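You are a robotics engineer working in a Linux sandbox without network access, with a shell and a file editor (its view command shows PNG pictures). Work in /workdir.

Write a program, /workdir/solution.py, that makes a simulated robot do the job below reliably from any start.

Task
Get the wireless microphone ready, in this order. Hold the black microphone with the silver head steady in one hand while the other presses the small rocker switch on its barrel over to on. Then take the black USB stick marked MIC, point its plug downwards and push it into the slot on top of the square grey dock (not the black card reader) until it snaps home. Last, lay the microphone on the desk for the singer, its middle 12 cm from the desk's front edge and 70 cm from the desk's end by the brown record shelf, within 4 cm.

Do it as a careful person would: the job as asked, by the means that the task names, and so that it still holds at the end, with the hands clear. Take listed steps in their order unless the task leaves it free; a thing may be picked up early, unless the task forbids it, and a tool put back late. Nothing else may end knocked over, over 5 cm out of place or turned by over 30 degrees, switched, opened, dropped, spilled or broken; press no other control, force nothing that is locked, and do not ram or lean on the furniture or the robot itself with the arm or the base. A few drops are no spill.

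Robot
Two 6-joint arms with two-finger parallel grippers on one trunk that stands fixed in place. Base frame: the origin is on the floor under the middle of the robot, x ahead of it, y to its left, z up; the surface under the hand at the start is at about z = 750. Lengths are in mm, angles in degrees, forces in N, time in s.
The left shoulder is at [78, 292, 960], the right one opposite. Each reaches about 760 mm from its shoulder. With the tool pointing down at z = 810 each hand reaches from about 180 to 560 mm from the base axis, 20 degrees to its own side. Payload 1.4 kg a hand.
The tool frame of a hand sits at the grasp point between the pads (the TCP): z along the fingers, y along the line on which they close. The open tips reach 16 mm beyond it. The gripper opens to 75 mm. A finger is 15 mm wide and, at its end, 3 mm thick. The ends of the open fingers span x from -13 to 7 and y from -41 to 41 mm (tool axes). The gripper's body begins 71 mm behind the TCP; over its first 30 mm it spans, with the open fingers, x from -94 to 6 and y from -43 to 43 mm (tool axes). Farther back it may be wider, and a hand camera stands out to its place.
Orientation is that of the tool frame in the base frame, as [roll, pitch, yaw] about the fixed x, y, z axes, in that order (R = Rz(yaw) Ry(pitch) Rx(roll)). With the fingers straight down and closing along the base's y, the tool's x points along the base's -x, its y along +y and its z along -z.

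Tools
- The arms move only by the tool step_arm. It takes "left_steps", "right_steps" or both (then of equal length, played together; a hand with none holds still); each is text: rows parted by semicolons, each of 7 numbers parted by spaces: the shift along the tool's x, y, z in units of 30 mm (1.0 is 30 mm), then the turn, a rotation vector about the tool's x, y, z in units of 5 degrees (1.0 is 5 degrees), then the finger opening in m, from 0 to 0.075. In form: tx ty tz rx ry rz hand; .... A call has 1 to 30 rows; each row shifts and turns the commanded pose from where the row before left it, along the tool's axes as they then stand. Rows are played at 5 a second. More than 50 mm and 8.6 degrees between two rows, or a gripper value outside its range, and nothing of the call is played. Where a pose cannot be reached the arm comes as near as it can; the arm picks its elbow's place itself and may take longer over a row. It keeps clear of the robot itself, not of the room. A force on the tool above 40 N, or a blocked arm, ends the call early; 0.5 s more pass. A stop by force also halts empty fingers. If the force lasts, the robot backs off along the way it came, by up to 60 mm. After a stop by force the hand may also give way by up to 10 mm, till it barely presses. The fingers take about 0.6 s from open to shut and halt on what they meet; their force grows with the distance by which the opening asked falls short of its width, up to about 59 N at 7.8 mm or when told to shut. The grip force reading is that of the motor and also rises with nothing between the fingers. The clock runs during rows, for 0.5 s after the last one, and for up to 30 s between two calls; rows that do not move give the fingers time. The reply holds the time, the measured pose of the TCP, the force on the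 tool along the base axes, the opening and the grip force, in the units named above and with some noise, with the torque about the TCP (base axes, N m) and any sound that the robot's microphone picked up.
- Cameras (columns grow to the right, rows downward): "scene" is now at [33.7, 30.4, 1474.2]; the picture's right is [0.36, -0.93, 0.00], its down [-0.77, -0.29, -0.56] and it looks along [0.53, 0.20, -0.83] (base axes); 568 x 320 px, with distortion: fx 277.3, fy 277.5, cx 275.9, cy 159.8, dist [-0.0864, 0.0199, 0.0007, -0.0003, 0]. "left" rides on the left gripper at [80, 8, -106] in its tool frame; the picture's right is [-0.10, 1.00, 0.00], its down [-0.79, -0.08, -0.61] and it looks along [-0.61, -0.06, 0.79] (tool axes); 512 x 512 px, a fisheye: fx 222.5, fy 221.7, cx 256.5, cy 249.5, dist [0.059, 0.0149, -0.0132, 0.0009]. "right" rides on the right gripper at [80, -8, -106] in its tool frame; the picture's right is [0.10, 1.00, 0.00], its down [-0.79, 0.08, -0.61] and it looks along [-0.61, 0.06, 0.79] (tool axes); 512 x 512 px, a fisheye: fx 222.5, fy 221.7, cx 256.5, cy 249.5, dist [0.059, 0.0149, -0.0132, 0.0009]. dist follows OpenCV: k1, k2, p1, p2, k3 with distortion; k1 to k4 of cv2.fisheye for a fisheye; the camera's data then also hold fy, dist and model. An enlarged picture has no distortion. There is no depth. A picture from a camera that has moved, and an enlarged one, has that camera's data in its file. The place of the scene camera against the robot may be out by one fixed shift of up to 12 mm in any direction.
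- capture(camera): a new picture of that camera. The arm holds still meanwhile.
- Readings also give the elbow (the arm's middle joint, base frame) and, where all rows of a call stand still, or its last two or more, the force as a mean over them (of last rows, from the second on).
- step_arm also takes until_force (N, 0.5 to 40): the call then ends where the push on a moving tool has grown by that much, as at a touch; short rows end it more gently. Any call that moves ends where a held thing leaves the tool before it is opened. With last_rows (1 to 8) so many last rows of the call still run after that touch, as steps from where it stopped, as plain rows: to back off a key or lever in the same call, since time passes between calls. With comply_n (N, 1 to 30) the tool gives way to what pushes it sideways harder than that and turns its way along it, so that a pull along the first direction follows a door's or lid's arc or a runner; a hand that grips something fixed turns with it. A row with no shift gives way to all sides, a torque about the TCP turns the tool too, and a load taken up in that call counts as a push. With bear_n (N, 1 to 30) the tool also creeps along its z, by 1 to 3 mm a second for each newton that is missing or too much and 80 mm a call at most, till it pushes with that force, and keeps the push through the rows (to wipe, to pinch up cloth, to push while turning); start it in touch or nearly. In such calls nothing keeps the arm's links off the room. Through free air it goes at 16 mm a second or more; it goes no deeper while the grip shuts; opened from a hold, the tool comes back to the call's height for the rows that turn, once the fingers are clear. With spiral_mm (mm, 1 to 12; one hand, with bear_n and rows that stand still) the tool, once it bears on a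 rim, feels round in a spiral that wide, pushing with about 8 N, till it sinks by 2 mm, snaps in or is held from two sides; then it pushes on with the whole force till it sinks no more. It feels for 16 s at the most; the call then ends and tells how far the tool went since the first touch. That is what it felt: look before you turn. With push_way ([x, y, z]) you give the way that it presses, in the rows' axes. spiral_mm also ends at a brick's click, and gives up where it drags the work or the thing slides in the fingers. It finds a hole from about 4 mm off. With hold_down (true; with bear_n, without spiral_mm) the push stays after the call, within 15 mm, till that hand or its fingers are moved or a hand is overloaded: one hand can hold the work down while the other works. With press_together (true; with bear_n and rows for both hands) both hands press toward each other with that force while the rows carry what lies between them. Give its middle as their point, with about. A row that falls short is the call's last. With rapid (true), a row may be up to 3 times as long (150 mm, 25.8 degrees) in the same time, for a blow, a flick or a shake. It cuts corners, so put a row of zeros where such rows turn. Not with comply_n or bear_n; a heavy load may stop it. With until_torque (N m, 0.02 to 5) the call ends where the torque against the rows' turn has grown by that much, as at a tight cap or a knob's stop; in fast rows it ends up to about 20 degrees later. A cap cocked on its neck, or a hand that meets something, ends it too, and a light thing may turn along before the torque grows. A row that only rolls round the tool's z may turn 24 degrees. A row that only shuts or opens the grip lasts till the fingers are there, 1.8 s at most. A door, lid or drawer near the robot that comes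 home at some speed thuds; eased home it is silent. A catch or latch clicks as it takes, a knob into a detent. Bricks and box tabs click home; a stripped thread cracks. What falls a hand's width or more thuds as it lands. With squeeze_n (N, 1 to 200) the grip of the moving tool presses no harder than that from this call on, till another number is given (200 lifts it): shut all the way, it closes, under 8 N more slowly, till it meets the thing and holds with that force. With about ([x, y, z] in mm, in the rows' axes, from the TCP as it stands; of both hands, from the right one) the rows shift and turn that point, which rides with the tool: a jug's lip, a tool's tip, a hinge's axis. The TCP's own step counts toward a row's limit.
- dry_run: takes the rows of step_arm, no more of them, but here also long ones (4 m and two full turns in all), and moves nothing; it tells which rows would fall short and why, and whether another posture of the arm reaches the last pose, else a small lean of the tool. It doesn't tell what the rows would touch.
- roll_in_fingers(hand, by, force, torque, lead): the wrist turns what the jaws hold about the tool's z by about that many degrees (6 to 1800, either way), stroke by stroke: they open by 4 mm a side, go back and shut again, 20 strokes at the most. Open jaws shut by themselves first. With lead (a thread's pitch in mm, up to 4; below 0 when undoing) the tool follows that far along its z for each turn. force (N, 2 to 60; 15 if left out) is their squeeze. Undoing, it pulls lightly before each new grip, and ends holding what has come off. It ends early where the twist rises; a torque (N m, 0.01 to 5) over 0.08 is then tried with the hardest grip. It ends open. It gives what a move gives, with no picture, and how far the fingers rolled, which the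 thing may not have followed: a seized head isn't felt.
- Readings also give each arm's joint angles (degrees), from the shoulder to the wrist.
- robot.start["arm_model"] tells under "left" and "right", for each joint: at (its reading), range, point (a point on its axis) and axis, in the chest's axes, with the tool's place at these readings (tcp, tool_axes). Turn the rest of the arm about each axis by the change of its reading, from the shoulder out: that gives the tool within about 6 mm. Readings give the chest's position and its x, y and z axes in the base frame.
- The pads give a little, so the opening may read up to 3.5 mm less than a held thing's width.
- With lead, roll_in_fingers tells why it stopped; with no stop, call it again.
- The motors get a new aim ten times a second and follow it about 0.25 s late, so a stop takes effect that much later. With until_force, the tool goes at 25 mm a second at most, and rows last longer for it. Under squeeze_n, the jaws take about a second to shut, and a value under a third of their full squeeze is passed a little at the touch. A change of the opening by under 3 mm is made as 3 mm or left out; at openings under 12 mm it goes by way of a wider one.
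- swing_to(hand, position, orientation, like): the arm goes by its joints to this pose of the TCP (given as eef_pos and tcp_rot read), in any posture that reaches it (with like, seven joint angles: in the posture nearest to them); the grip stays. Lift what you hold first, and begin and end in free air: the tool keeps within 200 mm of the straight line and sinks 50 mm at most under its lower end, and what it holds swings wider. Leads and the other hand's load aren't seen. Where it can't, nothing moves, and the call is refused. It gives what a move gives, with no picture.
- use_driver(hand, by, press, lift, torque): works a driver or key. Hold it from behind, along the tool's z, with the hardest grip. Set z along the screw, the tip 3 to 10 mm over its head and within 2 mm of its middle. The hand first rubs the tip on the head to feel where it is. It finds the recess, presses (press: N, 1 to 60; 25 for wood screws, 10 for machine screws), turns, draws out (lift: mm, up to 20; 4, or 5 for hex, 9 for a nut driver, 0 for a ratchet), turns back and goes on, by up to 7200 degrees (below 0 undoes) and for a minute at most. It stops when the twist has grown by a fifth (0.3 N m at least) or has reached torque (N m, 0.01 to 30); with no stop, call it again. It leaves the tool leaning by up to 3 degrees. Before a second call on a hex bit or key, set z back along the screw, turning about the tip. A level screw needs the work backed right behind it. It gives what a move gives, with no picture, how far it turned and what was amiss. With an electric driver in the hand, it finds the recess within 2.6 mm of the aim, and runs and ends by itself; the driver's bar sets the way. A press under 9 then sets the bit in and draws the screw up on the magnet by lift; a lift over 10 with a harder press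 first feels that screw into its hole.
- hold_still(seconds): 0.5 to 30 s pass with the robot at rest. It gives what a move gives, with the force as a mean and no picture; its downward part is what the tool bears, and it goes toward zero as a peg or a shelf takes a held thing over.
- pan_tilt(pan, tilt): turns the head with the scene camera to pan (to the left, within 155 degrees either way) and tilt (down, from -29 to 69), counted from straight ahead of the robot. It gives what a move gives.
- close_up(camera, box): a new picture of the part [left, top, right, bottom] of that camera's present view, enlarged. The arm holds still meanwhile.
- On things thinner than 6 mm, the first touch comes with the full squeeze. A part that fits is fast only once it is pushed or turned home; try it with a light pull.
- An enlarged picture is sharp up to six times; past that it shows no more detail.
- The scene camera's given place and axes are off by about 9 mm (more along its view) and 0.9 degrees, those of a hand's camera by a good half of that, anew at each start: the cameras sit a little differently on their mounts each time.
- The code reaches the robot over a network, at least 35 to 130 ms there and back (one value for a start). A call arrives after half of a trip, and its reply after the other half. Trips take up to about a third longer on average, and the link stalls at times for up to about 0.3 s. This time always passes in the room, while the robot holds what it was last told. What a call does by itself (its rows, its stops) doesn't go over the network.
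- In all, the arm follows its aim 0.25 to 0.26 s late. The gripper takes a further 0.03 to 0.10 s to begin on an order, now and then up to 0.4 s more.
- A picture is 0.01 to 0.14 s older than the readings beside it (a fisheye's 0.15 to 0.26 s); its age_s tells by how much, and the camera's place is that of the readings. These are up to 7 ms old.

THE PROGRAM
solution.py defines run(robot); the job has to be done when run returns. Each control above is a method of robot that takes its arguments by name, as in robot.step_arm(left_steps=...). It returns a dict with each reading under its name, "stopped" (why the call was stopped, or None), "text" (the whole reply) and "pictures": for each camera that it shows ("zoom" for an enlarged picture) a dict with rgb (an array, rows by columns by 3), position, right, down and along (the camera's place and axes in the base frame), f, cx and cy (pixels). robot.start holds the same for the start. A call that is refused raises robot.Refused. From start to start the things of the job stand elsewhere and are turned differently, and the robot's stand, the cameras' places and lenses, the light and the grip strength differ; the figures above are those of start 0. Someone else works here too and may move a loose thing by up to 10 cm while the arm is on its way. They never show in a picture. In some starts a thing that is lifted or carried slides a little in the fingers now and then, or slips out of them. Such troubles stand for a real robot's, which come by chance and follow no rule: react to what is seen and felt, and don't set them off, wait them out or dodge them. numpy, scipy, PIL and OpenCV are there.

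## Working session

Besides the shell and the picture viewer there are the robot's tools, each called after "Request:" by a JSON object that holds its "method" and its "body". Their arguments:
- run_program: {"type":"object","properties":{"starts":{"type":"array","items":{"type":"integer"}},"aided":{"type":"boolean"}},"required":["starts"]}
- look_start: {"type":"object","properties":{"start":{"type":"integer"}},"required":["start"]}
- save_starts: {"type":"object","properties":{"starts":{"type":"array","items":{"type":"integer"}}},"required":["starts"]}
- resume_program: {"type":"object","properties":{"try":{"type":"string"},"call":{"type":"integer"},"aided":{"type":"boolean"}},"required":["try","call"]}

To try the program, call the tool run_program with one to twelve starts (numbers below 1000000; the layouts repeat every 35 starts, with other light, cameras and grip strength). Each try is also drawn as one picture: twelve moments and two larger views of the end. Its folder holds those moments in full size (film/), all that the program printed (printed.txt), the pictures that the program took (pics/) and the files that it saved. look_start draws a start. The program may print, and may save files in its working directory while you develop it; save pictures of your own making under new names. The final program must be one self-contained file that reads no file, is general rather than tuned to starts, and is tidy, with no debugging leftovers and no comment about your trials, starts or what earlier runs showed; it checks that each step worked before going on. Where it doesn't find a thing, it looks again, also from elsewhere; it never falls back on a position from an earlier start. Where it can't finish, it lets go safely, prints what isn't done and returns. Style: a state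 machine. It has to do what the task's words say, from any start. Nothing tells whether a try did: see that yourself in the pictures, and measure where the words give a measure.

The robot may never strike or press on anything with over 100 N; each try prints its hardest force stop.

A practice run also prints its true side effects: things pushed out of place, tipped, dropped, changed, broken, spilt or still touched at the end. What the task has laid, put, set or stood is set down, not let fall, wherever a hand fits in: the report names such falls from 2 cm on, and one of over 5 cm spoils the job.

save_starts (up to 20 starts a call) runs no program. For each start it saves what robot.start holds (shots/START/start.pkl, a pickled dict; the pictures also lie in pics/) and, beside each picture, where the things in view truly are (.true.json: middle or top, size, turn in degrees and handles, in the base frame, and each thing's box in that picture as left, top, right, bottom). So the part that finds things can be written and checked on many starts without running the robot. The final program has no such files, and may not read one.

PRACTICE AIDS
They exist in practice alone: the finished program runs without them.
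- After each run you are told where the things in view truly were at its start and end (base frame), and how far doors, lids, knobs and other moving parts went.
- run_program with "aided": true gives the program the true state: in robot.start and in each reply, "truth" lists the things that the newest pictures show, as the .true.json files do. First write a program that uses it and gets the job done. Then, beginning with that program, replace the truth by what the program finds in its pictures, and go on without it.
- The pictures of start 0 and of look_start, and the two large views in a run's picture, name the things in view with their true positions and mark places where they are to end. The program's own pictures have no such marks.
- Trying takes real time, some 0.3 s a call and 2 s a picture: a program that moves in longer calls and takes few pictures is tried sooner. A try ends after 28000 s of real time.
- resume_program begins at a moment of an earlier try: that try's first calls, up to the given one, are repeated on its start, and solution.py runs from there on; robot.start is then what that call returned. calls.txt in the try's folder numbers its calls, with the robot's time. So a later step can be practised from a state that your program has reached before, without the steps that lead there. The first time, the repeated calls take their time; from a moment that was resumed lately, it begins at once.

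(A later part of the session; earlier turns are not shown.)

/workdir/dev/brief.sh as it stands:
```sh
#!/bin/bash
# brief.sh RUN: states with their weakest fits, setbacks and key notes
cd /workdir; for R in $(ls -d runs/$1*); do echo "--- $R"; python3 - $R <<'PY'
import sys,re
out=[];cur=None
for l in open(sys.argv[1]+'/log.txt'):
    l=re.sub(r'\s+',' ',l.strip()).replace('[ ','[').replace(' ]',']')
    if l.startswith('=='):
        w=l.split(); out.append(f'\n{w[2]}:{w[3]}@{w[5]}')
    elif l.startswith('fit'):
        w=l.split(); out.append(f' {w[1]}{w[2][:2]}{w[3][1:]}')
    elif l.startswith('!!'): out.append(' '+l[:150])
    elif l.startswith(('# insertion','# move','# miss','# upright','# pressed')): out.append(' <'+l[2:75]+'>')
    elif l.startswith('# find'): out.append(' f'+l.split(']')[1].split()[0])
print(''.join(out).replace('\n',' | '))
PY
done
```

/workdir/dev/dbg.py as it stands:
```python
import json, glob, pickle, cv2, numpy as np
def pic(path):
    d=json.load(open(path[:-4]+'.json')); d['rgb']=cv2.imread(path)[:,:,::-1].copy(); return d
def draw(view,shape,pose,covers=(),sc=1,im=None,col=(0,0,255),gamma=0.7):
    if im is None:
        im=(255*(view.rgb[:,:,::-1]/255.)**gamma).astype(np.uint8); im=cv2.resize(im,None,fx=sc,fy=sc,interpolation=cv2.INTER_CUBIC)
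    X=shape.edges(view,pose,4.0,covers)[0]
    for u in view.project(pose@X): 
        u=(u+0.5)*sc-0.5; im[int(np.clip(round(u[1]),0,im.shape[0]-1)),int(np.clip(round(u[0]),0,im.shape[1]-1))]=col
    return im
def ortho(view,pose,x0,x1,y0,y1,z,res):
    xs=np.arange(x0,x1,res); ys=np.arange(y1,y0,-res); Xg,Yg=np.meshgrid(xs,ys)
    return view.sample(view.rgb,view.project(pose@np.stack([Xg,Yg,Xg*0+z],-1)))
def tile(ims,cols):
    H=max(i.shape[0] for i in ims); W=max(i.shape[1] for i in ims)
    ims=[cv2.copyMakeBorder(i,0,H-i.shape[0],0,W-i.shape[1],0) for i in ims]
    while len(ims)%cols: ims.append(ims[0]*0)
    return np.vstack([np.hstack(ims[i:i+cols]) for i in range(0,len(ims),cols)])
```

Request:
{"method": "run_program", "body": {"starts": [4,7,11,3,6,8,9,12], "aided": true}}

```text
start 4: the program ran to its end; ended at 331 s after 186 calls; force stops 0; side effects: none; picture: runs/060_start4/film.png
truly, at the start (base frame, mm): wireless microphone middle [557.0, 137.0, 772.0], turned -135.0 degrees; microphone switch middle [552.0, 159.0, 787.0], turned to -10.0 degrees (shut -10.0, open 10.0); usb dock middle [635.0, -47.0, 767.0], turned 106.0 degrees; desk front top [173.0, -315.0, 750.0], turned -135.0 degrees; pitch wheel middle [417.0, -368.0, 790.0], turned to -0.0 degrees (shut -40.0, open 40.0); modulation wheel middle [396.0, -389.0, 790.0], turned to -0.0 degrees (shut 0.0, open 80.0); volume slider middle [374.0, -412.0, 813.0], slid to 22.0 (shut 0.0, open 44.0); octave down button middle [461.0, -409.0, 807.0], slid to -0.0 (shut 0.0, open 2.0); octave up button middle [440.0, -431.0, 807.0], slid to -0.0 (shut 0.0, open 2.0); first octave c key middle [358.0, -442.0, 799.0], turned to -0.0 degrees (shut 0.0, open 3.0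); midi keyboard power switch middle [418.0, -454.0, 808.0], turned to 10.0 degrees (shut -10.0, open 10.0); first octave d key middle [341.0, -462.0, 799.0], turned to -0.0 degrees (shut 0.0, open 3.0); first octave c sharp key middle [373.0, -473.0, 804.0], turned to -0.0 degrees (shut 0.0, open 3.0); first octave e key middle [322.0, -480.0, 799.0], turned to -0.0 degrees (shut 0.0, open 3.0); first octave d sharp key middle [353.0, -494.0, 804.0], turned to -0.0 degrees (shut 0.0, open 3.0); first octave f key middle [307.0, -493.0, 799.0], turned to -0.0 degrees (shut 0.0, open 3.0)
truly, at the end (base frame, mm): wireless microphone middle [407.0, -32.0, 772.0], turned -134.0 degrees; microphone switch middle [401.0, -10.0, 787.0], turned to 10.0 degrees (shut -10.0, open 10.0); usb dock middle [639.0, -51.0, 767.0], turned 102.0 degrees; desk front top [173.0, -315.0, 750.0], turned -135.0 degrees; first octave b key middle [254.0, -548.0, 799.0], turned to -0.0 degrees (shut 0.0, open 3.0); first octave a key middle [273.0, -531.0, 799.0], turned to -0.0 degrees (shut 0.0, open 3.0); second octave c key middle [242.0, -563.0, 799.0], turned to -0.0 degrees (shut 0.0, open 3.0); first octave g key middle [291.0, -512.0, 799.0], turned to -0.0 degrees (shut 0.0, open 3.0); first octave a sharp key middle [286.0, -564.0, 804.0], turned to -0.0 degrees (shut 0.0, open 3.0); second octave d key middle [224.0, -583.0, 799.0], turned to -0.0 degrees (shut 0.0, open 3.0); first octave g sharp key middle [305.0, -544.0, 804.0], turned to -0.0 degrees (shut 0.0, open 3.0); second octave c sharp key middle [257.0, -594.0, 804.0], turned to -0.0 degrees (shut 0.0, open 3.0); first octave f key middle [307.0, -493.0, 799.0], turned to -0.0 degrees (shut 0.0, open 3.0); first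 octave f sharp key middle [324.0, -524.0, 804.0], turned to -0.0 degrees (shut 0.0, open 3.0); second octave e key middle [205.0, -601.0, 799.0], turned to -0.0 degrees (shut 0.0, open 3.0); second octave d sharp key middle [237.0, -615.0, 804.0], turned to -0.0 degrees (shut 0.0, open 3.0)
truly, parts that move: microphone switch turns from -10 (shut) to 10 (open) degrees: -10 at the start, -10 to 10 on the way, 10 at the end; pitch wheel turns from -40 (shut) to 40 (open) degrees: -0 at the start, -0 to -0 on the way, -0 at the end; modulation wheel turns from 0 (shut) to 80 (open) degrees: -0 at the start, -0 to -0 on the way, -0 at the end; volume slider slides from 0 (shut) to 44 (open) mm: 22 at the start, 22 to 22 on the way, 22 at the end; octave down button slides from 0 (shut) to 2 (open) mm: -0 at the start, -0 to -0 on the way, -0 at the end; octave up button slides from 0 (shut) to 2 (open) mm: -0 at the start, -0 to -0 on the way, -0 at the end; first octave c key turns from 0 (shut) to 3 (open) degrees: -0 at the start, -0 to -0 on the way, -0 at the end; midi keyboard power switch turns from -10 (shut) to 10 (open) degrees: 10 at the start, 10 to 10 on the way, 10 at the end
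done: switch the microphone on
done: plug the MIC stick into the dock
done: lay the microphone at the singer's place

start 7: the program ran to its end; ended at 570 s after 361 calls; force stops 0; side effects: none; picture: runs/060_start7/film.png
truly, at the start (base frame, mm): wireless microphone middle [487.0, 66.0, 772.0], turned -135.0 degrees; usb dock middle [545.0, -115.0, 764.0], turned -157.0 degrees; microphone receiver middle [375.0, -49.0, 754.0], turned -135.0 degrees; usb stick middle [510.0, -275.0, 754.0], turned -65.0 degrees; pitch wheel middle [347.0, -438.0, 790.0], turned to -0.0 degrees (shut -40.0, open 40.0); card reader middle [587.0, -21.0, 763.0], turned -135.0 degrees; modulation wheel middle [326.0, -460.0, 790.0], turned to -0.0 degrees (shut 0.0, open 80.0); volume slider middle [303.0, -482.0, 813.0], slid to 22.0 (shut 0.0, open 44.0)
truly, at the end (base frame, mm): wireless microphone middle [346.0, -100.0, 772.0], turned -135.0 degrees; microphone switch middle [340.0, -77.0, 787.0], turned to 10.0 degrees (shut -10.0, open 10.0); usb dock middle [539.0, -115.0, 764.0], turned -157.0 degrees; volume slider middle [303.0, -482.0, 813.0], slid to 22.0 (shut 0.0, open 44.0); first octave e key middle [251.0, -550.0, 799.0], turned to -0.0 degrees (shut 0.0, open 3.0); first octave d key middle [270.0, -532.0, 799.0], turned to -0.0 degrees (shut 0.0, open 3.0); first octave f key middle [236.0, -563.0, 799.0], turned to -0.0 degrees (shut 0.0, open 3.0); first octave c key middle [287.0, -513.0, 799.0], turned to -0.0 degrees (shut 0.0, open 3.0); first octave d sharp key middle [282.0, -564.0, 804.0], turned to -0.0 degrees (shut 0.0, open 3.0); first octave c sharp key middle [302.0, -544.0, 804.0], turned to -0.0 degrees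 (shut 0.0, open 3.0); first octave g key middle [220.0, -583.0, 799.0], turned to -0.0 degrees (shut 0.0, open 3.0); first octave f sharp key middle [253.0, -595.0, 804.0], turned to -0.0 degrees (shut 0.0, open 3.0); first octave g sharp key middle [234.0, -615.0, 804.0], turned to -0.0 degrees (shut 0.0, open 3.0); first octave a key middle [202.0, -601.0, 799.0], turned to -0.0 degrees (shut 0.0, open 3.0); midi keyboard power switch middle [347.0, -525.0, 808.0], turned to 10.0 degrees (shut -10.0, open 10.0); first octave a sharp key middle [215.0, -634.0, 804.0], turned to -0.0 degrees (shut 0.0, open 3.0)
truly, parts that move: pitch wheel turns from -40 (shut) to 40 (open) degrees: -0 at the start, -0 to -0 on the way, -0 at the end; modulation wheel turns from 0 (shut) to 80 (open) degrees: -0 at the start, -0 to -0 on the way, -0 at the end; volume slider slides from 0 (shut) to 44 (open) mm: 22 at the start, 22 to 22 on the way, 22 at the end; first octave e key turns from 0 (shut) to 3 (open) degrees: -0 at the start, -0 to -0 on the way, -0 at the end; first octave d key turns from 0 (shut) to 3 (open) degrees: -0 at the start, -0 to -0 on the way, -0 at the end; first octave f key turns from 0 (shut) to 3 (open) degrees: -0 at the start, -0 to -0 on the way, -0 at the end; first octave c key turns from 0 (shut) to 3 (open) degrees: -0 at the start, -0 to -0 on the way, -0 at the end; first octave d sharp key turns from 0 (shut) to 3 (open) degrees: -0 at the start, -0 to -0 on the way, -0 at the end
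done: switch the microphone on
done: plug the MIC stick into the dock
done: lay the microphone at the singer's place

start 11: the program ran to its end; ended at 781 s after 436 calls; force stops 0; side effects: none; picture: runs/060_start11/film.png
truly, at the start (base frame, mm): wireless microphone middle [487.0, 137.0, 772.0], turned -135.0 degrees; microphone switch middle [481.0, 159.0, 787.0], turned to -10.0 degrees (shut -10.0, open 10.0); usb dock middle [522.0, -14.0, 780.0], turned -130.0 degrees; pitch wheel middle [347.0, -368.0, 790.0], turned to -0.0 degrees (shut -40.0, open 40.0); octave down button middle [390.0, -409.0, 807.0], slid to -0.0 (shut 0.0, open 2.0); modulation wheel middle [326.0, -389.0, 790.0], turned to -0.0 degrees (shut 0.0, open 80.0); octave up button middle [369.0, -431.0, 807.0], slid to -0.0 (shut 0.0, open 2.0); volume slider middle [303.0, -412.0, 813.0], slid to 22.0 (shut 0.0, open 44.0); midi keyboard power switch middle [347.0, -454.0, 808.0], turned to 10.0 degrees (shut -10.0, open 10.0); usb stick middle [526.0, -316.0, 754.0], turned -73.0 degrees; usb stick middle [510.0, -204.0, 754.0], turned -65.0 degrees; first octave c key middle [287.0, -442.0, 799.0], turned to -0.0 degrees (shut 0.0, open 3.0); usb stick middle [546.0, -270.0, 754.0], turned -35.0 degrees; usb stick middle [550.0, -224.0, 754.0], turned -57.0 degrees; first octave c sharp key middle [302.0, -473.0, 804.0], turned to -0.0 degrees (shut 0.0, open 3.0); first octave d key middle [270.0, -462.0, 799.0], turned to -0.0 degrees (shut 0.0, open 3.0)
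truly, at the end (base frame, mm): wireless microphone middle [483.0, 148.0, 772.0], turned -136.0 degrees; usb dock middle [556.0, -14.0, 779.0], turned -132.0 degrees; first octave f sharp key middle [252.0, -524.0, 804.0], turned to -0.0 degrees (shut 0.0, open 3.0); first octave f key middle [235.0, -493.0, 799.0], turned to -0.0 degrees (shut 0.0, open 3.0); first octave g sharp key middle [233.0, -544.0, 804.0], turned to -0.0 degrees (shut 0.0, open 3.0); first octave d sharp key middle [281.0, -494.0, 804.0], turned to -0.0 degrees (shut 0.0, open 3.0); first octave g key middle [219.0, -512.0, 799.0], turned to -0.0 degrees (shut 0.0, open 3.0); first octave e key middle [250.0, -480.0, 799.0], turned to -0.0 degrees (shut 0.0, open 3.0); first octave a key middle [201.0, -531.0, 799.0], turned to -0.0 degrees (shut 0.0, open 3.0); first octave d key middle [269.0, -462.0, 799.0], turned to -0.0 degrees (shut 0.0, open 3.0); first octave a sharp key middle [214.0, -564.0, 804.0], turned to -0.0 degrees (shut 0.0, open 3.0); first octave c sharp key middle [301.0, -473.0, 804.0], turned to -0.0 degrees (shut 0.0, open 3.0); first octave b key middle [182.0, -548.0, 799.0], turned to -0.0 degrees (shut 0.0, open 3.0); first octave c key middle [286.0, -442.0, 799.0], turned to -0.0 degrees (shut 0.0, open 3.0); volume slider middle [302.0, -412.0, 813.0], slid to 22.0 (shut 0.0, open 44.0); second octave c key middle [170.0, -563.0, 799.0], turned to -0.0 degrees (shut 0.0, open 3.0)
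truly, parts that move: microphone switch turns from -10 (shut) to 10 (open) degrees: -10 at the start, -10 to 10 on the way, 10 at the end; pitch wheel turns from -40 (shut) to 40 (open) degrees: -0 at the start, -0 to -0 on the way, -0 at the end; octave down button slides from 0 (shut) to 2 (open) mm: -0 at the start, -0 to -0 on the way, -0 at the end; modulation wheel turns from 0 (shut) to 80 (open) degrees: -0 at the start, -0 to -0 on the way, -0 at the end; octave up button slides from 0 (shut) to 2 (open) mm: -0 at the start, -0 to -0 on the way, -0 at the end; volume slider slides from 0 (shut) to 44 (open) mm: 22 at the start, 22 to 22 on the way, 22 at the end; midi keyboard power switch turns from -10 (shut) to 10 (open) degrees: 10 at the start, 10 to 10 on the way, 10 at the end; first octave c key turns from 0 (shut) to 3 (open) degrees: -0 at the start, -0 to -0 on the way, -0 at the end
survey: the dock is not in sight
hand_over: the left hand does not see the right fingers where it should be
hand_over: the left hand does not see the right fingers where it should be
withdraw_plug: the plug does not go into the slot
aim_stick: the right arm cannot reach that far
aim_stick: the right arm cannot reach that far
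done: switch the microphone on
NOT done: plug the MIC stick into the dock
NOT done: lay the microphone at the singer's place

start 3: the program ran to its end; ended at 480 s after 293 calls; force stops 0; side effects: receiver is still touched; picture: runs/060_start3/film.png
truly, at the start (base frame, mm): wireless microphone middle [522.0, 101.0, 772.0], turned -135.0 degrees; usb dock middle [522.0, -137.0, 764.0], turned -49.0 degrees; microphone receiver middle [410.0, -14.0, 754.0], turned -135.0 degrees; pitch wheel middle [382.0, -403.0, 790.0], turned to -0.0 degrees (shut -40.0, open 40.0); modulation wheel middle [361.0, -425.0, 790.0], turned to -0.0 degrees (shut 0.0, open 80.0); volume slider middle [338.0, -447.0, 813.0], slid to 22.0 (shut 0.0, open 44.0); reader cord middle [560.0, -50.0, 754.0]; usb stick middle [545.0, -240.0, 754.0], turned -65.0 degrees; octave down button middle [425.0, -445.0, 807.0], slid to -0.0 (shut 0.0, open 2.0); first octave c key middle [322.0, -477.0, 799.0], turned to -0.0 degrees (shut 0.0, open 3.0)
truly, at the end (base frame, mm): wireless microphone middle [527.0, 100.0, 772.0], turned -137.0 degrees; microphone switch middle [522.0, 122.0, 788.0], turned to 10.0 degrees (shut -10.0, open 10.0); usb dock middle [513.0, -134.0, 764.0], turned -51.0 degrees; microphone receiver middle [257.0, -343.0, 824.0], turned -103.0 degrees; volume slider middle [338.0, -447.0, 813.0], slid to 22.0 (shut 0.0, open 44.0); modulation wheel middle [361.0, -425.0, 790.0], turned to -0.0 degrees (shut 0.0, open 80.0); pitch wheel middle [382.0, -403.0, 790.0], turned to -0.0 degrees (shut -40.0, open 40.0); first octave c key middle [322.0, -477.0, 799.0], turned to -0.0 degrees (shut 0.0, open 3.0); first octave d key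 middle [305.0, -497.0, 799.0], turned to -0.0 degrees (shut 0.0, open 3.0); first octave e key middle [286.0, -515.0, 799.0], turned to -0.0 degrees (shut 0.0, open 3.0); first octave c sharp key middle [338.0, -508.0, 804.0], turned to -0.0 degrees (shut 0.0, open 3.0); first octave f key middle [272.0, -528.0, 799.0], turned to -0.0 degrees (shut 0.0, open 3.0); midi keyboard power switch middle [382.0, -489.0, 808.0], turned to 10.0 degrees (shut -10.0, open 10.0); octave up button middle [405.0, -466.0, 807.0], slid to -0.0 (shut 0.0, open 2.0); first octave d sharp key middle [318.0, -529.0, 804.0], turned to -0.0 degrees (shut 0.0, open 3.0); octave down button middle [425.0, -445.0, 807.0], slid to -0.0 (shut 0.0, open 2.0)
truly, parts that move: pitch wheel turns from -40 (shut) to 40 (open) degrees: -0 at the start, -0 to -0 on the way, -0 at the end; modulation wheel turns from 0 (shut) to 80 (open) degrees: -0 at the start, -0 to -0 on the way, -0 at the end; volume slider slides from 0 (shut) to 44 (open) mm: 22 at the start, 22 to 22 on the way, 22 at the end; octave down button slides from 0 (shut) to 2 (open) mm: -0 at the start, -0 to -0 on the way, -0 at the end; first octave c key turns from 0 (shut) to 3 (open) degrees: -0 at the start, -0 to -0 on the way, -0 at the end; first octave f key turns from 0 (shut) to 3 (open) degrees: -0 at the start, -0 to -0 on the way, -0 at the end; first octave g key turns from 0 (shut) to 3 (open) degrees: -0 at the start, -0 to -0 on the way, -0 at the end; first octave e key turns from 0 (shut) to 3 (open) degrees: -0 at the start, -0 to -0 on the way, -0 at the end
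withdraw_plug: the plug does not go into the slot
recover: a move fell short: out of reach
recover: a move fell short: out of reach
recover: a move fell short: out of reach
recover: a move fell short: out of reach
recover: a move fell short: out of reach
recover: a move fell short: out of reach
recover: a move fell short: out of reach
recover: a move fell short: out of reach
done: switch the microphone on
NOT done: plug the MIC stick into the dock
NOT done: lay the microphone at the singer's place

start 6: the program ran to its end; ended at 868 s after 406 calls; force stops 0; side effects: none; picture: runs/060_start6/film.png
truly, at the start (base frame, mm): wireless microphone middle [487.0, 137.0, 772.0], turned -135.0 degrees; microphone switch middle [481.0, 159.0, 787.0], turned to -10.0 degrees (shut -10.0, open 10.0); usb dock middle [523.0, -62.0, 764.0], turned -132.0 degrees; pitch wheel middle [347.0, -368.0, 790.0], turned to -0.0 degrees (shut -40.0, open 40.0); octave down button middle [390.0, -409.0, 807.0], slid to -0.0 (shut 0.0, open 2.0); modulation wheel middle [326.0, -389.0, 790.0], turned to -0.0 degrees (shut 0.0, open 80.0); octave up button middle [369.0, -431.0, 807.0], slid to -0.0 (shut 0.0, open 2.0); volume slider middle [303.0, -412.0, 813.0], slid to 22.0 (shut 0.0, open 44.0); midi keyboard power switch middle [347.0, -454.0, 808.0], turned to 10.0 degrees (shut -10.0, open 10.0); usb stick middle [526.0, -316.0, 754.0], turned -73.0 degrees; usb stick middle [510.0, -204.0, 754.0], turned -65.0 degrees; first octave c key middle [287.0, -442.0, 799.0], turned to -0.0 degrees (shut 0.0, open 3.0); usb stick middle [546.0, -270.0, 754.0], turned -35.0 degrees; usb stick middle [550.0, -224.0, 754.0], turned -57.0 degrees; first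 octave c sharp key middle [302.0, -473.0, 804.0], turned to -0.0 degrees (shut 0.0, open 3.0); first octave d key middle [270.0, -462.0, 799.0], turned to -0.0 degrees (shut 0.0, open 3.0)
truly, at the end (base frame, mm): wireless microphone middle [488.0, 138.0, 772.0], turned -135.0 degrees; usb dock middle [523.0, -62.0, 764.0], turned -132.0 degrees; desk front top [103.0, -315.0, 750.0], turned -135.0 degrees; first octave f sharp key middle [253.0, -524.0, 804.0], turned to -0.0 degrees (shut 0.0, open 3.0); first octave g sharp key middle [234.0, -544.0, 804.0], turned to -0.0 degrees (shut 0.0, open 3.0); first octave g key middle [220.0, -512.0, 799.0], turned to -0.0 degrees (shut 0.0, open 3.0); first octave f key middle [236.0, -493.0, 799.0], turned to -0.0 degrees (shut 0.0, open 3.0); first octave a sharp key middle [215.0, -564.0, 804.0], turned to -0.0 degrees (shut 0.0, open 3.0); first octave a key middle [202.0, -531.0, 799.0], turned to -0.0 degrees (shut 0.0, open 3.0); first octave e key middle [251.0, -480.0, 799.0], turned to -0.0 degrees (shut 0.0, open 3.0); first octave d sharp key middle [282.0, -494.0, 804.0], turned to -0.0 degrees (shut 0.0, open 3.0); first octave b key middle [183.0, -548.0, 799.0], turned to -0.0 degrees (shut 0.0, open 3.0); first octave d key middle [270.0, -462.0, 799.0], turned to -0.0 degrees (shut 0.0, open 3.0); second octave c key middle [171.0, -563.0, 799.0], turned to -0.0 degrees (shut 0.0, open 3.0); first octave c sharp key middle [302.0, -473.0, 804.0], turned to -0.0 degrees (shut 0.0, open 3.0); second octave c sharp key middle [186.0, -594.0, 804.0], turned to -0.0 degrees (shut 0.0, open 3.0)
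truly, parts that move: microphone switch turns from -10 (shut) to 10 (open) degrees: -10 at the start, -10 to 10 on the way, 10 at the end; pitch wheel turns from -40 (shut) to 40 (open) degrees: -0 at the start, -0 to -0 on the way, -0 at the end; octave down button slides from 0 (shut) to 2 (open) mm: -0 at the start, -0 to -0 on the way, -0 at the end; modulation wheel turns from 0 (shut) to 80 (open) degrees: -0 at the start, -0 to -0 on the way, -0 at the end; octave up button slides from 0 (shut) to 2 (open) mm: -0 at the start, -0 to -0 on the way, -0 at the end; volume slider slides from 0 (shut) to 44 (open) mm: 22 at the start, 22 to 22 on the way, 22 at the end; midi keyboard power switch turns from -10 (shut) to 10 (open) degrees: 10 at the start, 10 to 10 on the way, 10 at the end; first octave c key turns from 0 (shut) to 3 (open) degrees: -0 at the start, -0 to -0 on the way, -0 at the end
hand_over: the left hand does not see the right fingers where it should be
hand_over: the left hand does not see the right fingers where it should be
hand_over: the left hand does not see the right fingers where it should be
hand_over: the left hand does not see the right fingers where it should be
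hand_over: the left hand does not see the right fingers where it should be
hand_over: the left hand does not see the right fingers where it should be
done: switch the microphone on
NOT done: plug the MIC stick into the dock
NOT done: lay the microphone at the singer's place

start 8: the program ran to its end; ended at 448 s after 252 calls; force stops 0; side effects: none; picture: runs/060_start8/film.png
truly, at the start (base frame, mm): wireless microphone middle [557.0, 66.0, 772.0], turned -135.0 degrees; usb dock middle [612.0, -121.0, 767.0], turned 176.0 degrees; desk front top [173.0, -385.0, 750.0], turned -135.0 degrees; microphone receiver middle [445.0, -49.0, 754.0], turned -135.0 degrees; pitch wheel middle [417.0, -438.0, 790.0], turned to -0.0 degrees (shut -40.0, open 40.0)
truly, at the end (base frame, mm): wireless microphone middle [410.0, -99.0, 772.0], turned -151.0 degrees; microphone switch middle [411.0, -73.0, 783.0], turned to 10.0 degrees (shut -10.0, open 10.0); usb dock middle [614.0, -119.0, 767.0], turned 175.0 degrees; desk front top [173.0, -385.0, 750.0], turned -135.0 degrees; first octave f key middle [307.0, -563.0, 799.0], turned to -0.0 degrees (shut 0.0, open 3.0); first octave g key middle [291.0, -583.0, 799.0], turned to -0.0 degrees (shut 0.0, open 3.0); first octave e key middle [322.0, -550.0, 799.0], turned to -0.0 degrees (shut 0.0, open 3.0); first octave a key middle [273.0, -601.0, 799.0], turned to -0.0 degrees (shut 0.0, open 3.0); first octave d key middle [341.0, -532.0, 799.0], turned to -0.0 degrees (shut 0.0, open 3.0); first octave b key middle [254.0, -619.0, 799.0], turned to -0.0 degrees (shut 0.0, open 3.0); volume slider middle [374.0, -482.0, 813.0], slid to 22.0 (shut 0.0, open 44.0); first octave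 f sharp key middle [324.0, -595.0, 804.0], turned to -0.0 degrees (shut 0.0, open 3.0); first octave g sharp key middle [305.0, -615.0, 804.0], turned to -0.0 degrees (shut 0.0, open 3.0); first octave c key middle [358.0, -513.0, 799.0], turned to -0.0 degrees (shut 0.0, open 3.0); first octave d sharp key middle [353.0, -564.0, 804.0], turned to -0.0 degrees (shut 0.0, open 3.0); second octave c key middle [242.0, -634.0, 799.0], turned to -0.0 degrees (shut 0.0, open 3.0)
truly, parts that move: pitch wheel turns from -40 (shut) to 40 (open) degrees: -0 at the start, -0 to -0 on the way, -0 at the end; first octave f key turns from 0 (shut) to 3 (open) degrees: -0 at the start, -0 to -0 on the way, -0 at the end; first octave g key turns from 0 (shut) to 3 (open) degrees: -0 at the start, -0 to -0 on the way, -0 at the end; first octave e key turns from 0 (shut) to 3 (open) degrees: -0 at the start, -0 to -0 on the way, -0 at the end; first octave a key turns from 0 (shut) to 3 (open) degrees: -0 at the start, -0 to -0 on the way, -0 at the end; first octave d key turns from 0 (shut) to 3 (open) degrees: -0 at the start, -0 to -0 on the way, -0 at the end; first octave b key turns from 0 (shut) to 3 (open) degrees: -0 at the start, -0 to -0 on the way, -0 at the end; volume slider slides from 0 (shut) to 44 (open) mm: 22 at the start, 22 to 22 on the way, 22 at the end
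take_mic: a move fell short: stopped in row 7 (left hand): the held thing left the tool; the commanded pose is now the measured one
done: switch the microphone on
done: plug the MIC stick into the dock
done: lay the microphone at the singer's place

start 9: the program ran to its end; ended at 558 s after 317 calls; force stops 0; side effects: none; picture: runs/060_start9/film.png
truly, at the start (base frame, mm): wireless microphone middle [487.0, 66.0, 772.0], turned -135.0 degrees; usb dock middle [551.0, -107.0, 767.0], turned 165.0 degrees; microphone receiver middle [375.0, -49.0, 754.0], turned -135.0 degrees; usb stick middle [510.0, -275.0, 754.0], turned -65.0 degrees; pitch wheel middle [347.0, -438.0, 790.0], turned to -0.0 degrees (shut -40.0, open 40.0); modulation wheel middle [326.0, -460.0, 790.0], turned to -0.0 degrees (shut 0.0, open 80.0); volume slider middle [303.0, -482.0, 813.0], slid to 22.0 (shut 0.0, open 44.0); usb stick middle [550.0, -295.0, 754.0], turned -57.0 degrees; octave down button middle [390.0, -480.0, 807.0], slid to -0.0 (shut 0.0, open 2.0); octave up button middle [369.0, -502.0, 807.0], slid to -0.0 (shut 0.0, open 2.0); usb stick middle [546.0, -341.0, 754.0], turned -35.0 degrees; first octave c key middle [287.0, -513.0, 799.0], turned to -0.0 degrees (shut 0.0, open 3.0); card reader middle [587.0, -21.0, 763.0], turned -134.0 degrees; usb stick middle [526.0, -386.0, 754.0], turned -73.0 degrees; midi keyboard power switch middle [347.0, -525.0, 808.0], turned to 10.0 degrees (shut -10.0, open 10.0); first octave d key middle [270.0, -532.0, 799.0], turned to -0.0 degrees (shut 0.0, open 3.0)
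truly, at the end (base frame, mm): wireless microphone middle [345.0, -119.0, 772.0], turned -142.0 degrees; microphone switch middle [342.0, -96.0, 787.0], turned to 10.0 degrees (shut -10.0, open 10.0); usb dock middle [552.0, -113.0, 766.0], turned 161.0 degrees; volume slider middle [303.0, -482.0, 813.0], slid to 22.0 (shut 0.0, open 44.0); first octave d key middle [270.0, -532.0, 799.0], turned to -0.0 degrees (shut 0.0, open 3.0); first octave e key middle [251.0, -550.0, 799.0], turned to -0.0 degrees (shut 0.0, open 3.0); first octave f key middle [236.0, -563.0, 799.0], turned to -0.0 degrees (shut 0.0, open 3.0); first octave c key middle [287.0, -513.0, 799.0], turned to -0.0 degrees (shut 0.0, open 3.0); first octave d sharp key middle [282.0, -564.0, 804.0], turned to -0.0 degrees (shut 0.0, open 3.0); first octave c sharp key middle [302.0, -544.0, 804.0], turned to -0.0 degrees (shut 0.0, open 3.0); first octave g key middle [220.0, -583.0, 799.0], turned to -0.0 degrees (shut 0.0, open 3.0); first octave f sharp key middle [253.0, -595.0, 804.0], turned to -0.0 degrees (shut 0.0, open 3.0); first octave g sharp key middle [234.0, -615.0, 804.0], turned to -0.0 degrees (shut 0.0, open 3.0); first octave a key middle [202.0, -601.0, 799.0], turned to -0.0 degrees (shut 0.0, open 3.0); midi keyboard power switch middle [347.0, -525.0, 808.0], turned to 10.0 degrees (shut -10.0, open 10.0); first octave a sharp key middle [215.0, -634.0, 804.0], turned to -0.0 degrees (shut 0.0, open 3.0)
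truly, parts that move: pitch wheel turns from -40 (shut) to 40 (open) degrees: -0 at the start, -0 to -0 on the way, -0 at the end; modulation wheel turns from 0 (shut) to 80 (open) degrees: -0 at the start, -0 to -0 on the way, -0 at the end; volume slider slides from 0 (shut) to 44 (open) mm: 22 at the start, 22 to 22 on the way, 22 at the end; octave down button slides from 0 (shut) to 2 (open) mm: -0 at the start, -0 to -0 on the way, -0 at the end; octave up button slides from 0 (shut) to 2 (open) mm: -0 at the start, -0 to -0 on the way, -0 at the end; first octave c key turns from 0 (shut) to 3 (open) degrees: -0 at the start, -0 to -0 on the way, -0 at the end; midi keyboard power switch turns from -10 (shut) to 10 (open) degrees: 10 at the start, 10 to 10 on the way, 10 at the end; first octave d key turns from 0 (shut) to 3 (open) degrees: -0 at the start, -0 to -0 on the way, -0 at the end
take_mic: a move fell short: stopped in row 6 (left hand): the held thing left the tool; the commanded pose is now the measured one
offer_mic: a move fell short: stopped in row 7 (left hand): the held thing left the tool; the commanded pose is now the measured one
hand_over: the left hand does not see the right fingers where it should be
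done: switch the microphone on
done: plug the MIC stick into the dock
done: lay the microphone at the singer's place

start 12: the program ran to its end; ended at 534 s after 310 calls; force stops 0; side effects: none; picture: runs/060_start12/film.png
truly, at the start (base frame, mm): wireless microphone middle [487.0, 137.0, 772.0], turned -135.0 degrees; microphone switch middle [481.0, 159.0, 787.0], turned to -10.0 degrees (shut -10.0, open 10.0); usb dock middle [545.0, -43.0, 764.0], turned -39.0 degrees; pitch wheel middle [347.0, -368.0, 790.0], turned to -0.0 degrees (shut -40.0, open 40.0); octave down button middle [390.0, -409.0, 807.0], slid to -0.0 (shut 0.0, open 2.0); modulation wheel middle [326.0, -389.0, 790.0], turned to -0.0 degrees (shut 0.0, open 80.0); octave up button middle [369.0, -431.0, 807.0], slid to -0.0 (shut 0.0, open 2.0); volume slider middle [303.0, -412.0, 813.0], slid to 22.0 (shut 0.0, open 44.0); midi keyboard power switch middle [347.0, -454.0, 808.0], turned to 10.0 degrees (shut -10.0, open 10.0); usb stick middle [526.0, -316.0, 754.0], turned -73.0 degrees; usb stick middle [510.0, -204.0, 754.0], turned -65.0 degrees; first octave c key middle [287.0, -442.0, 799.0], turned to -0.0 degrees (shut 0.0, open 3.0); usb stick middle [546.0, -270.0, 754.0], turned -35.0 degrees; first octave c sharp key middle [302.0, -473.0, 804.0], turned to -0.0 degrees (shut 0.0, open 3.0); usb stick middle [550.0, -224.0, 754.0], turned -57.0 degrees; first octave d key middle [270.0, -462.0, 799.0], turned to -0.0 degrees (shut 0.0, open 3.0)
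truly, at the end (base frame, mm): wireless microphone middle [328.0, -58.0, 772.0], turned -157.0 degrees; usb dock middle [543.0, -41.0, 764.0], turned -39.0 degrees; first octave f sharp key middle [253.0, -524.0, 804.0], turned to -0.0 degrees (shut 0.0, open 3.0); first octave g sharp key middle [234.0, -544.0, 804.0], turned to -0.0 degrees (shut 0.0, open 3.0); first octave g key middle [220.0, -512.0, 799.0], turned to -0.0 degrees (shut 0.0, open 3.0); first octave f key middle [236.0, -493.0, 799.0], turned to -0.0 degrees (shut 0.0, open 3.0); first octave a sharp key middle [215.0, -564.0, 804.0], turned to -0.0 degrees (shut 0.0, open 3.0); first octave a key middle [202.0, -531.0, 799.0], turned to -0.0 degrees (shut 0.0, open 3.0); first octave d sharp key middle [282.0, -494.0, 804.0], turned to -0.0 degrees (shut 0.0, open 3.0); first octave e key middle [251.0, -480.0, 799.0], turned to -0.0 degrees (shut 0.0, open 3.0); first octave b key middle [183.0, -548.0, 799.0], turned to -0.0 degrees (shut 0.0, open 3.0); first octave d key middle [270.0, -462.0, 799.0], turned to -0.0 degrees (shut 0.0, open 3.0); first octave c sharp key middle [302.0, -473.0, 804.0], turned to -0.0 degrees (shut 0.0, open 3.0); second octave c key middle [171.0, -563.0, 799.0], turned to -0.0 degrees (shut 0.0, open 3.0); second octave c sharp key middle [186.0, -594.0, 804.0], turned to -0.0 degrees (shut 0.0, open 3.0); first octave c key middle [287.0, -442.0, 799.0], turned to -0.0 degrees (shut 0.0, open 3.0)
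truly, parts that move: microphone switch turns from -10 (shut) to 10 (open) degrees: -10 at the start, -10 to 10 on the way, 10 at the end; pitch wheel turns from -40 (shut) to 40 (open) degrees: -0 at the start, -0 to -0 on the way, -0 at the end; octave down button slides from 0 (shut) to 2 (open) mm: -0 at the start, -0 to -0 on the way, -0 at the end; modulation wheel turns from 0 (shut) to 80 (open) degrees: -0 at the start, -0 to -0 on the way, -0 at the end; octave up button slides from 0 (shut) to 2 (open) mm: -0 at the start, -0 to -0 on the way, -0 at the end; volume slider slides from 0 (shut) to 44 (open) mm: 22 at the start, 22 to 22 on the way, 22 at the end; midi keyboard power switch turns from -10 (shut) to 10 (open) degrees: 10 at the start, 10 to 10 on the way, 10 at the end; first octave c key turns from 0 (shut) to 3 (open) degrees: -0 at the start, -0 to -0 on the way, -0 at the end
hand_over: the left hand does not see the right fingers where it should be
take_mic: a move fell short: stopped in row 8 (left hand): the held thing left the tool; the commanded pose is now the measured one
done: switch the microphone on
done: plug the MIC stick into the dock
done: lay the microphone at the singer's place
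```

```bash
cd /workdir && dev/brief.sh 060_start6 | cut -c1-2500; dev/brief.sh 060_start12 | cut -c1-2000; dev/brief.sh 060_start7 | cut -c1-2500; cat dev/sheet.py
```

```text
--- runs/060_start6
 | 0:clear_hands@0 | 1:survey@3 f0.49 f0.84 f0.99 f0.47 f0.52 f0.61 f0.53 f0.5 f0.0 f0.91 | 2:gauge_cameras@16 0ot.46 1ot.61 2ot.81 | 3:take_mic@24 3mi.97 4mi.71 | 4:offer_mic@36 5mi.86 6mi.90 7of.91 8on.48 | 5:press_switch@44 9mi.87 10of.87 11on.41 12mi.85 13of.89 14on.37 <pressed (1.2, 0.7) true [421.0, 62.0, 802.0] tilt 80 roll 12 yaw -66 sw [> 15mi.90 16of.58 17on.87 | 6:return_mic@65 | 7:survey@76 f0.62 f0.85 f0.99 f0.0 f0.5 f0.59 f0.53 f0.51 f0.0 f0.91 | 8:take_stick@89 <insertion 18.333106692367302 -90 30 room 19.829241571904443> 18st.94 19st.98 | 9:hand_over@100 20st.97 21ot.40 !! hand_over: the left hand does not see the right fingers where it should be | 10:recover@107 | 11:survey@119 f0.62 f0.85 f0.99 f0.0 f0.51 f0.61 f0.52 f0.51 f0.0 f0.91 | 12:take_stick@132 <insertion 18.326064323626667 -90 30 room 18.8285837883734> 22st.96 23st.98 | 13:hand_over@143 24st.97 25ot.44 !! hand_over: the left hand does not see the right fingers where it should be | 14:recover@150 | 15:survey@162 f0.63 f0.85 f0.99 f0.0 f0.51 f0.59 f0.53 f0.51 f0.0 f0.7 f0.9 | 16:take_stick@176 <insertion 18.293502013596626 -90 30 room 18.002514856074182> 26st.96 27st.97 | 17:hand_over@191 28st.98 29ot.48 !! hand_over: the left hand does not see the right fingers where it should be | 18:recover@198 | 19:survey@210 f0.63 f0.85 f0.99 f0.0 f0.51 f0.6 f0.55 f0.9 | 20:take_stick@221 <insertion 18.35415516406271 -90 30 room 16.624369794104258> 30st.96 31st.97 | 21:hand_over@236 32st.98 33ot.47 !! hand_over: the left hand does not see the right fingers where it should be | 22:recover@243 | 23:survey@255 f0.63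 f0.86 f0.99 f0.0 f0.51 f0.59 f0.52 f0.51 f0.0 f0.91 | 24:take_stick@268 <insertion 18.305579330825534 -90 30 room 4.692071047665209> <move stick 17.43302781776791 left (array([-17.2, 5.1, 0.]), array([0. , 0> 34st.89 35st.91 | 25:survey@288 f0.62 f0.88 f0.99 f0.0 f0.52 f0.6 f0.53 f0.51 f0.92 | 26:take_stick@300 <insertion 18.354580783644078 -90 30 room 18.095557423281626> 36st.96 37st.96 | 27:hand_over@312 38st.97 39ot.43 !! hand_over: the left hand does not see the right fingers where it should be | 28:recover@319 | 29:survey@331 f0.63 f0.85 f0.99 f0.0 f0.6 f0.59 f0.53 f0.51 f0.0 f0.92 | 30:take_stick@344 <insertion 18.34514843362556 -90 30 room 5.084201116958816> <move stick 17.497691178307374 left (array([-12.5, -14.7, 0.]), array([0. > 40st.87 41st.89 | 31:survey@363 f0.62 f0.89 f0.99 f0.0 f0.51 f0.59 f0.53 f0.52 f0.0 f0.9 | 32:take_stick@376 <insertion 18.33599282567856 -90 30 r
--- runs/060_start12
 | 0:clear_hands@0 | 1:survey@3 f0.92 f0.84 f0.42 f0.67 f0.53 f0.0 f0.44 f0.93 | 2:gauge_cameras@14 0ot.79 1ot.99 | 3:take_mic@22 2mi.96 3mi.94 | 4:offer_mic@35 4mi.95 5mi.92 6of.69 7on.47 | 5:press_switch@43 8mi.92 9of.70 10on.36 11mi.86 12of.52 13on.31 <pressed (2.5, 2.4) true [394.0, 53.0, 812.0] tilt 78 roll 3 yaw -76 sw [3> 14mi.90 15of.72 16on.45 | 6:press_switch@67 17mi.92 18of.70 19on.34 20mi.87 21of.60 22on.33 <pressed (2.5, 2.4) true [395.0, 54.0, 811.0] tilt 78 roll 3 yaw -76 sw [3> 23mi.92 24of.73 25on.40 | 7:press_switch@91 26mi.91 27of.69 28on.34 29mi.86 30of.51 31on.28 <pressed (2.0, 1.9) true [390.0, 53.0, 809.0] tilt 79 roll 2 yaw -76 sw [3> 32mi.91 33of.47 34on.81 | 8:return_mic@111 | 9:survey@122 f0.0 f0.91 f0.85 f0.52 f0.67 f0.54 f0.0 f0.92 | 10:take_stick@133 <insertion 16.25 180 45 room 22.928009953727436> 35st.96 36st.97 | 11:hand_over@148 37st.89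 38ot.42 !! hand_over: the left hand does not see the right fingers where it should be | 12:recover@156 | 13:survey@170 f0.0 f0.9 f0.85 f0.43 f0.68 f0.53 f0.0 f0.94 | 14:take_stick@181 <insertion 17.5 180 40 room 23.993319095563205> 39st.96 40st.97 | 15:hand_over@192 41st.97 42ot.93 43ot.85 44ot.87 45ot.85 46ot.73 47ot.85 | 16:aim_stick@213 48st.00 49do.94 50do.80 51st.91 | 17:enter_slot@223 52st.86 53do.63 54do.79 55do.62 56do.63 57do.75 58do.76 59do.76 60do.76 61do.73 | 18:straighten@246 62do.74 <upright [-1.5 4. -13.7]> | 19:push_home@252 | 20:leave_stick@257 | 21:survey@261 f0.0 f0.91 | 22:check_place@266 <miss [-157.8 -196.3 -0.]> | 23:take_mic@266 63mi.98 64mi.98 !! take_mic: a move fell short: stopped in row 8 (left hand): the held thing left the tool; the commanded pose is now the measured one | 24:recover@279 | 25:survey@282 f0.96 | 26:check_place@286 <miss [-191. -222.8 -0.]> | 27:take_mic@286 65mi.98 66mi.98 | 28:lay_mic@298 | 29:survey@306 f0.98 | 30:check_place@310 <miss [-5.6 -6.7 -0.]>
--- runs/060_start7
 | 0:clear_hands@0 | 1:survey@2 f0.85 f0.96 f0.53 f0.95 | 2:gauge_cameras@9 0ot.00 1ot.80 | 3:take_mic@17 2mi.98 3mi.75 | 4:offer_mic@32 4mi.85 5mi.95 6of.90 7on.45 | 5:press_switch@40 8mi.92 9of.78 10on.39 11mi.90 12of.65 13on.54 <pressed (2.5, 2.4) true [414.0, 0.0, 795.0] tilt 90 roll 7 yaw -62 sw [40> 14mi.92 15of.85 16on.51 | 6:press_switch@64 17mi.89 18of.85 19on.44 20mi.89 21of.88 22on.62 <pressed (2.5, 2.4) true [413.0, 1.0, 788.0] tilt 97 roll 7 yaw -62 sw [40> 23mi.89 24of.90 25on.52 | 7:press_switch@85 26mi.85 27of.86 28on.45 29mi.68 30of.88 31on.42 <pressed (1.6, 1.3) true [413.0, 1.0, 787.0] tilt 98 roll 7 yaw -62 sw [40> 32mi.88 33of.60 34on.88 | 8:return_mic@106 | 9:survey@119 f0.85 f0.96 f0.95 | 10:take_stick@125 <insertion 20.0 -90 30 room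 6.350145234919265> <move stick 16.27489073202702 left (array([-22.3, 24.9, 0.]), array([0., 0> 35st.88 36st.87 | 11:survey@145 f0.85 f0.96 f0.95 | 12:take_stick@151 <insertion 20.0 -90 30 room 18.630325341193586> 37st.91 38st.85 | 13:hand_over@162 39st.97 40ot.65 41ot.73 42ot.00 43ot.62 44ot.00 45ot.72 | 14:aim_stick@185 46st.93 47do.98 48do.89 49st.00 | 15:enter_slot@195 50st.80 51do.84 52do.83 53do.84 54do.85 55do.88 | 16:straighten@212 56do.91 <upright [-0.7 -0. -10.3]> | 17:push_home@218 | 18:withdraw_plug@223 57do.90 | 19:enter_slot@227 58st.83 59do.86 60do.83 61do.85 62do.86 63do.88 | 20:straighten@244 64do.92 <upright [-0.1 -0.5 -10.]> | 21:push_home@250 | 22:withdraw_plug@255 65do.90 | 23:enter_slot@258 66st.83 67do.86 68do.84 69do.85 70do.88 | 24:straighten@272 71do.89 <upright [0.3 -0.2 0.6]> | 25:withdraw_plug@278 72do.89 | 26:enter_slot@281 73st.78 74do.84 75do.82 76do.89 | 27:straighten@292 77do.87 <upright [4.5 -2.1 0.4]> | 28:withdraw_plug@298 78do.91 | 29:enter_slot@301 79st.85 80do.84 81do.84 82do.83 83do.81 | 30:straighten@315 84do.91 <upright [-0.5 -0.2 -10.2]> | 31:push_home@321 | 32:leave_stick@326 | 33:survey@330 f0.85 | 34:check_place@334 <miss [-146.2 -164.5 -0.]> | 35:take_mic@334 85mi.96 86mi.39 87mi.42 | 36:lay_mic@348 | 37:survey@357 f0.95 | 38:check_place@361 <miss [6.6 3. -0.]>
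import sys,glob,cv2,numpy as np
from dbg import tile
run=sorted(glob.glob(f'/workdir/runs/{sys.argv[1]}*'))[0]; cols=int(sys.argv[2]); sc=float(sys.argv[3])
fs=[f'{run}/fit{int(k):02d}.png' for k in sys.argv[4:]] or sorted(glob.glob(run+'/fit*.png'))
cv2.imwrite('/workdir/dev/v.png',tile([cv2.resize(cv2.imread(f),None,fx=sc,fy=sc,interpolation=cv2.INTER_AREA) for f in fs],cols))
```

```bash
cd /workdir/dev && python3 - <<'E'
import cv2,numpy as np
fs=['060_start6/fit21','060_start6/fit00','060_start6/fit01','060_start12/fit38','060_start12/fit42','060_start7/fit40']
from dbg import tile
cv2.imwrite('v.png',tile([cv2.imread(f'/workdir/runs/{f}.png') for f in fs],3))
E
grep "fit 21\|fit 25\|fit 0 \|fit 1 \|fit 2 " ../runs/060_start6/log.txt; grep "fit 38\|fit 42" ../runs/060_start12/log.txt; grep "fit 40" ../runs/060_start7/log.txt
```

```text
   fit 0 other 0.46 [ 3.4 -7.5  0.6] [ 0. -0. -0.]
   fit 1 other 0.61 [ 7.  -6.1 -4. ] [ 0.  -0.   0.1]
   fit 2 other 0.81 [ 1.6 -1.5 -1.2] [ 0.1 -0.1 -0. ]
   fit 21 other 0.40 [30.4 -6.7 -8.6] [-4.9  1.   1.3]
   fit 25 other 0.44 [29.5 -2.9 -8.3] [-4.6  1.5  0.9]
   fit 38 other 0.42 [-5.7  0.6  6.4] [ 0.1  0.2 -0.1]
   fit 42 other 0.93 [ -2.8 -10.7   6.1] [ 0.1 -0.2  0.1]
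   fit 40 other 0.65 [-7.3  3.7  7.4] [-0.5  0.5 -2.4]
```

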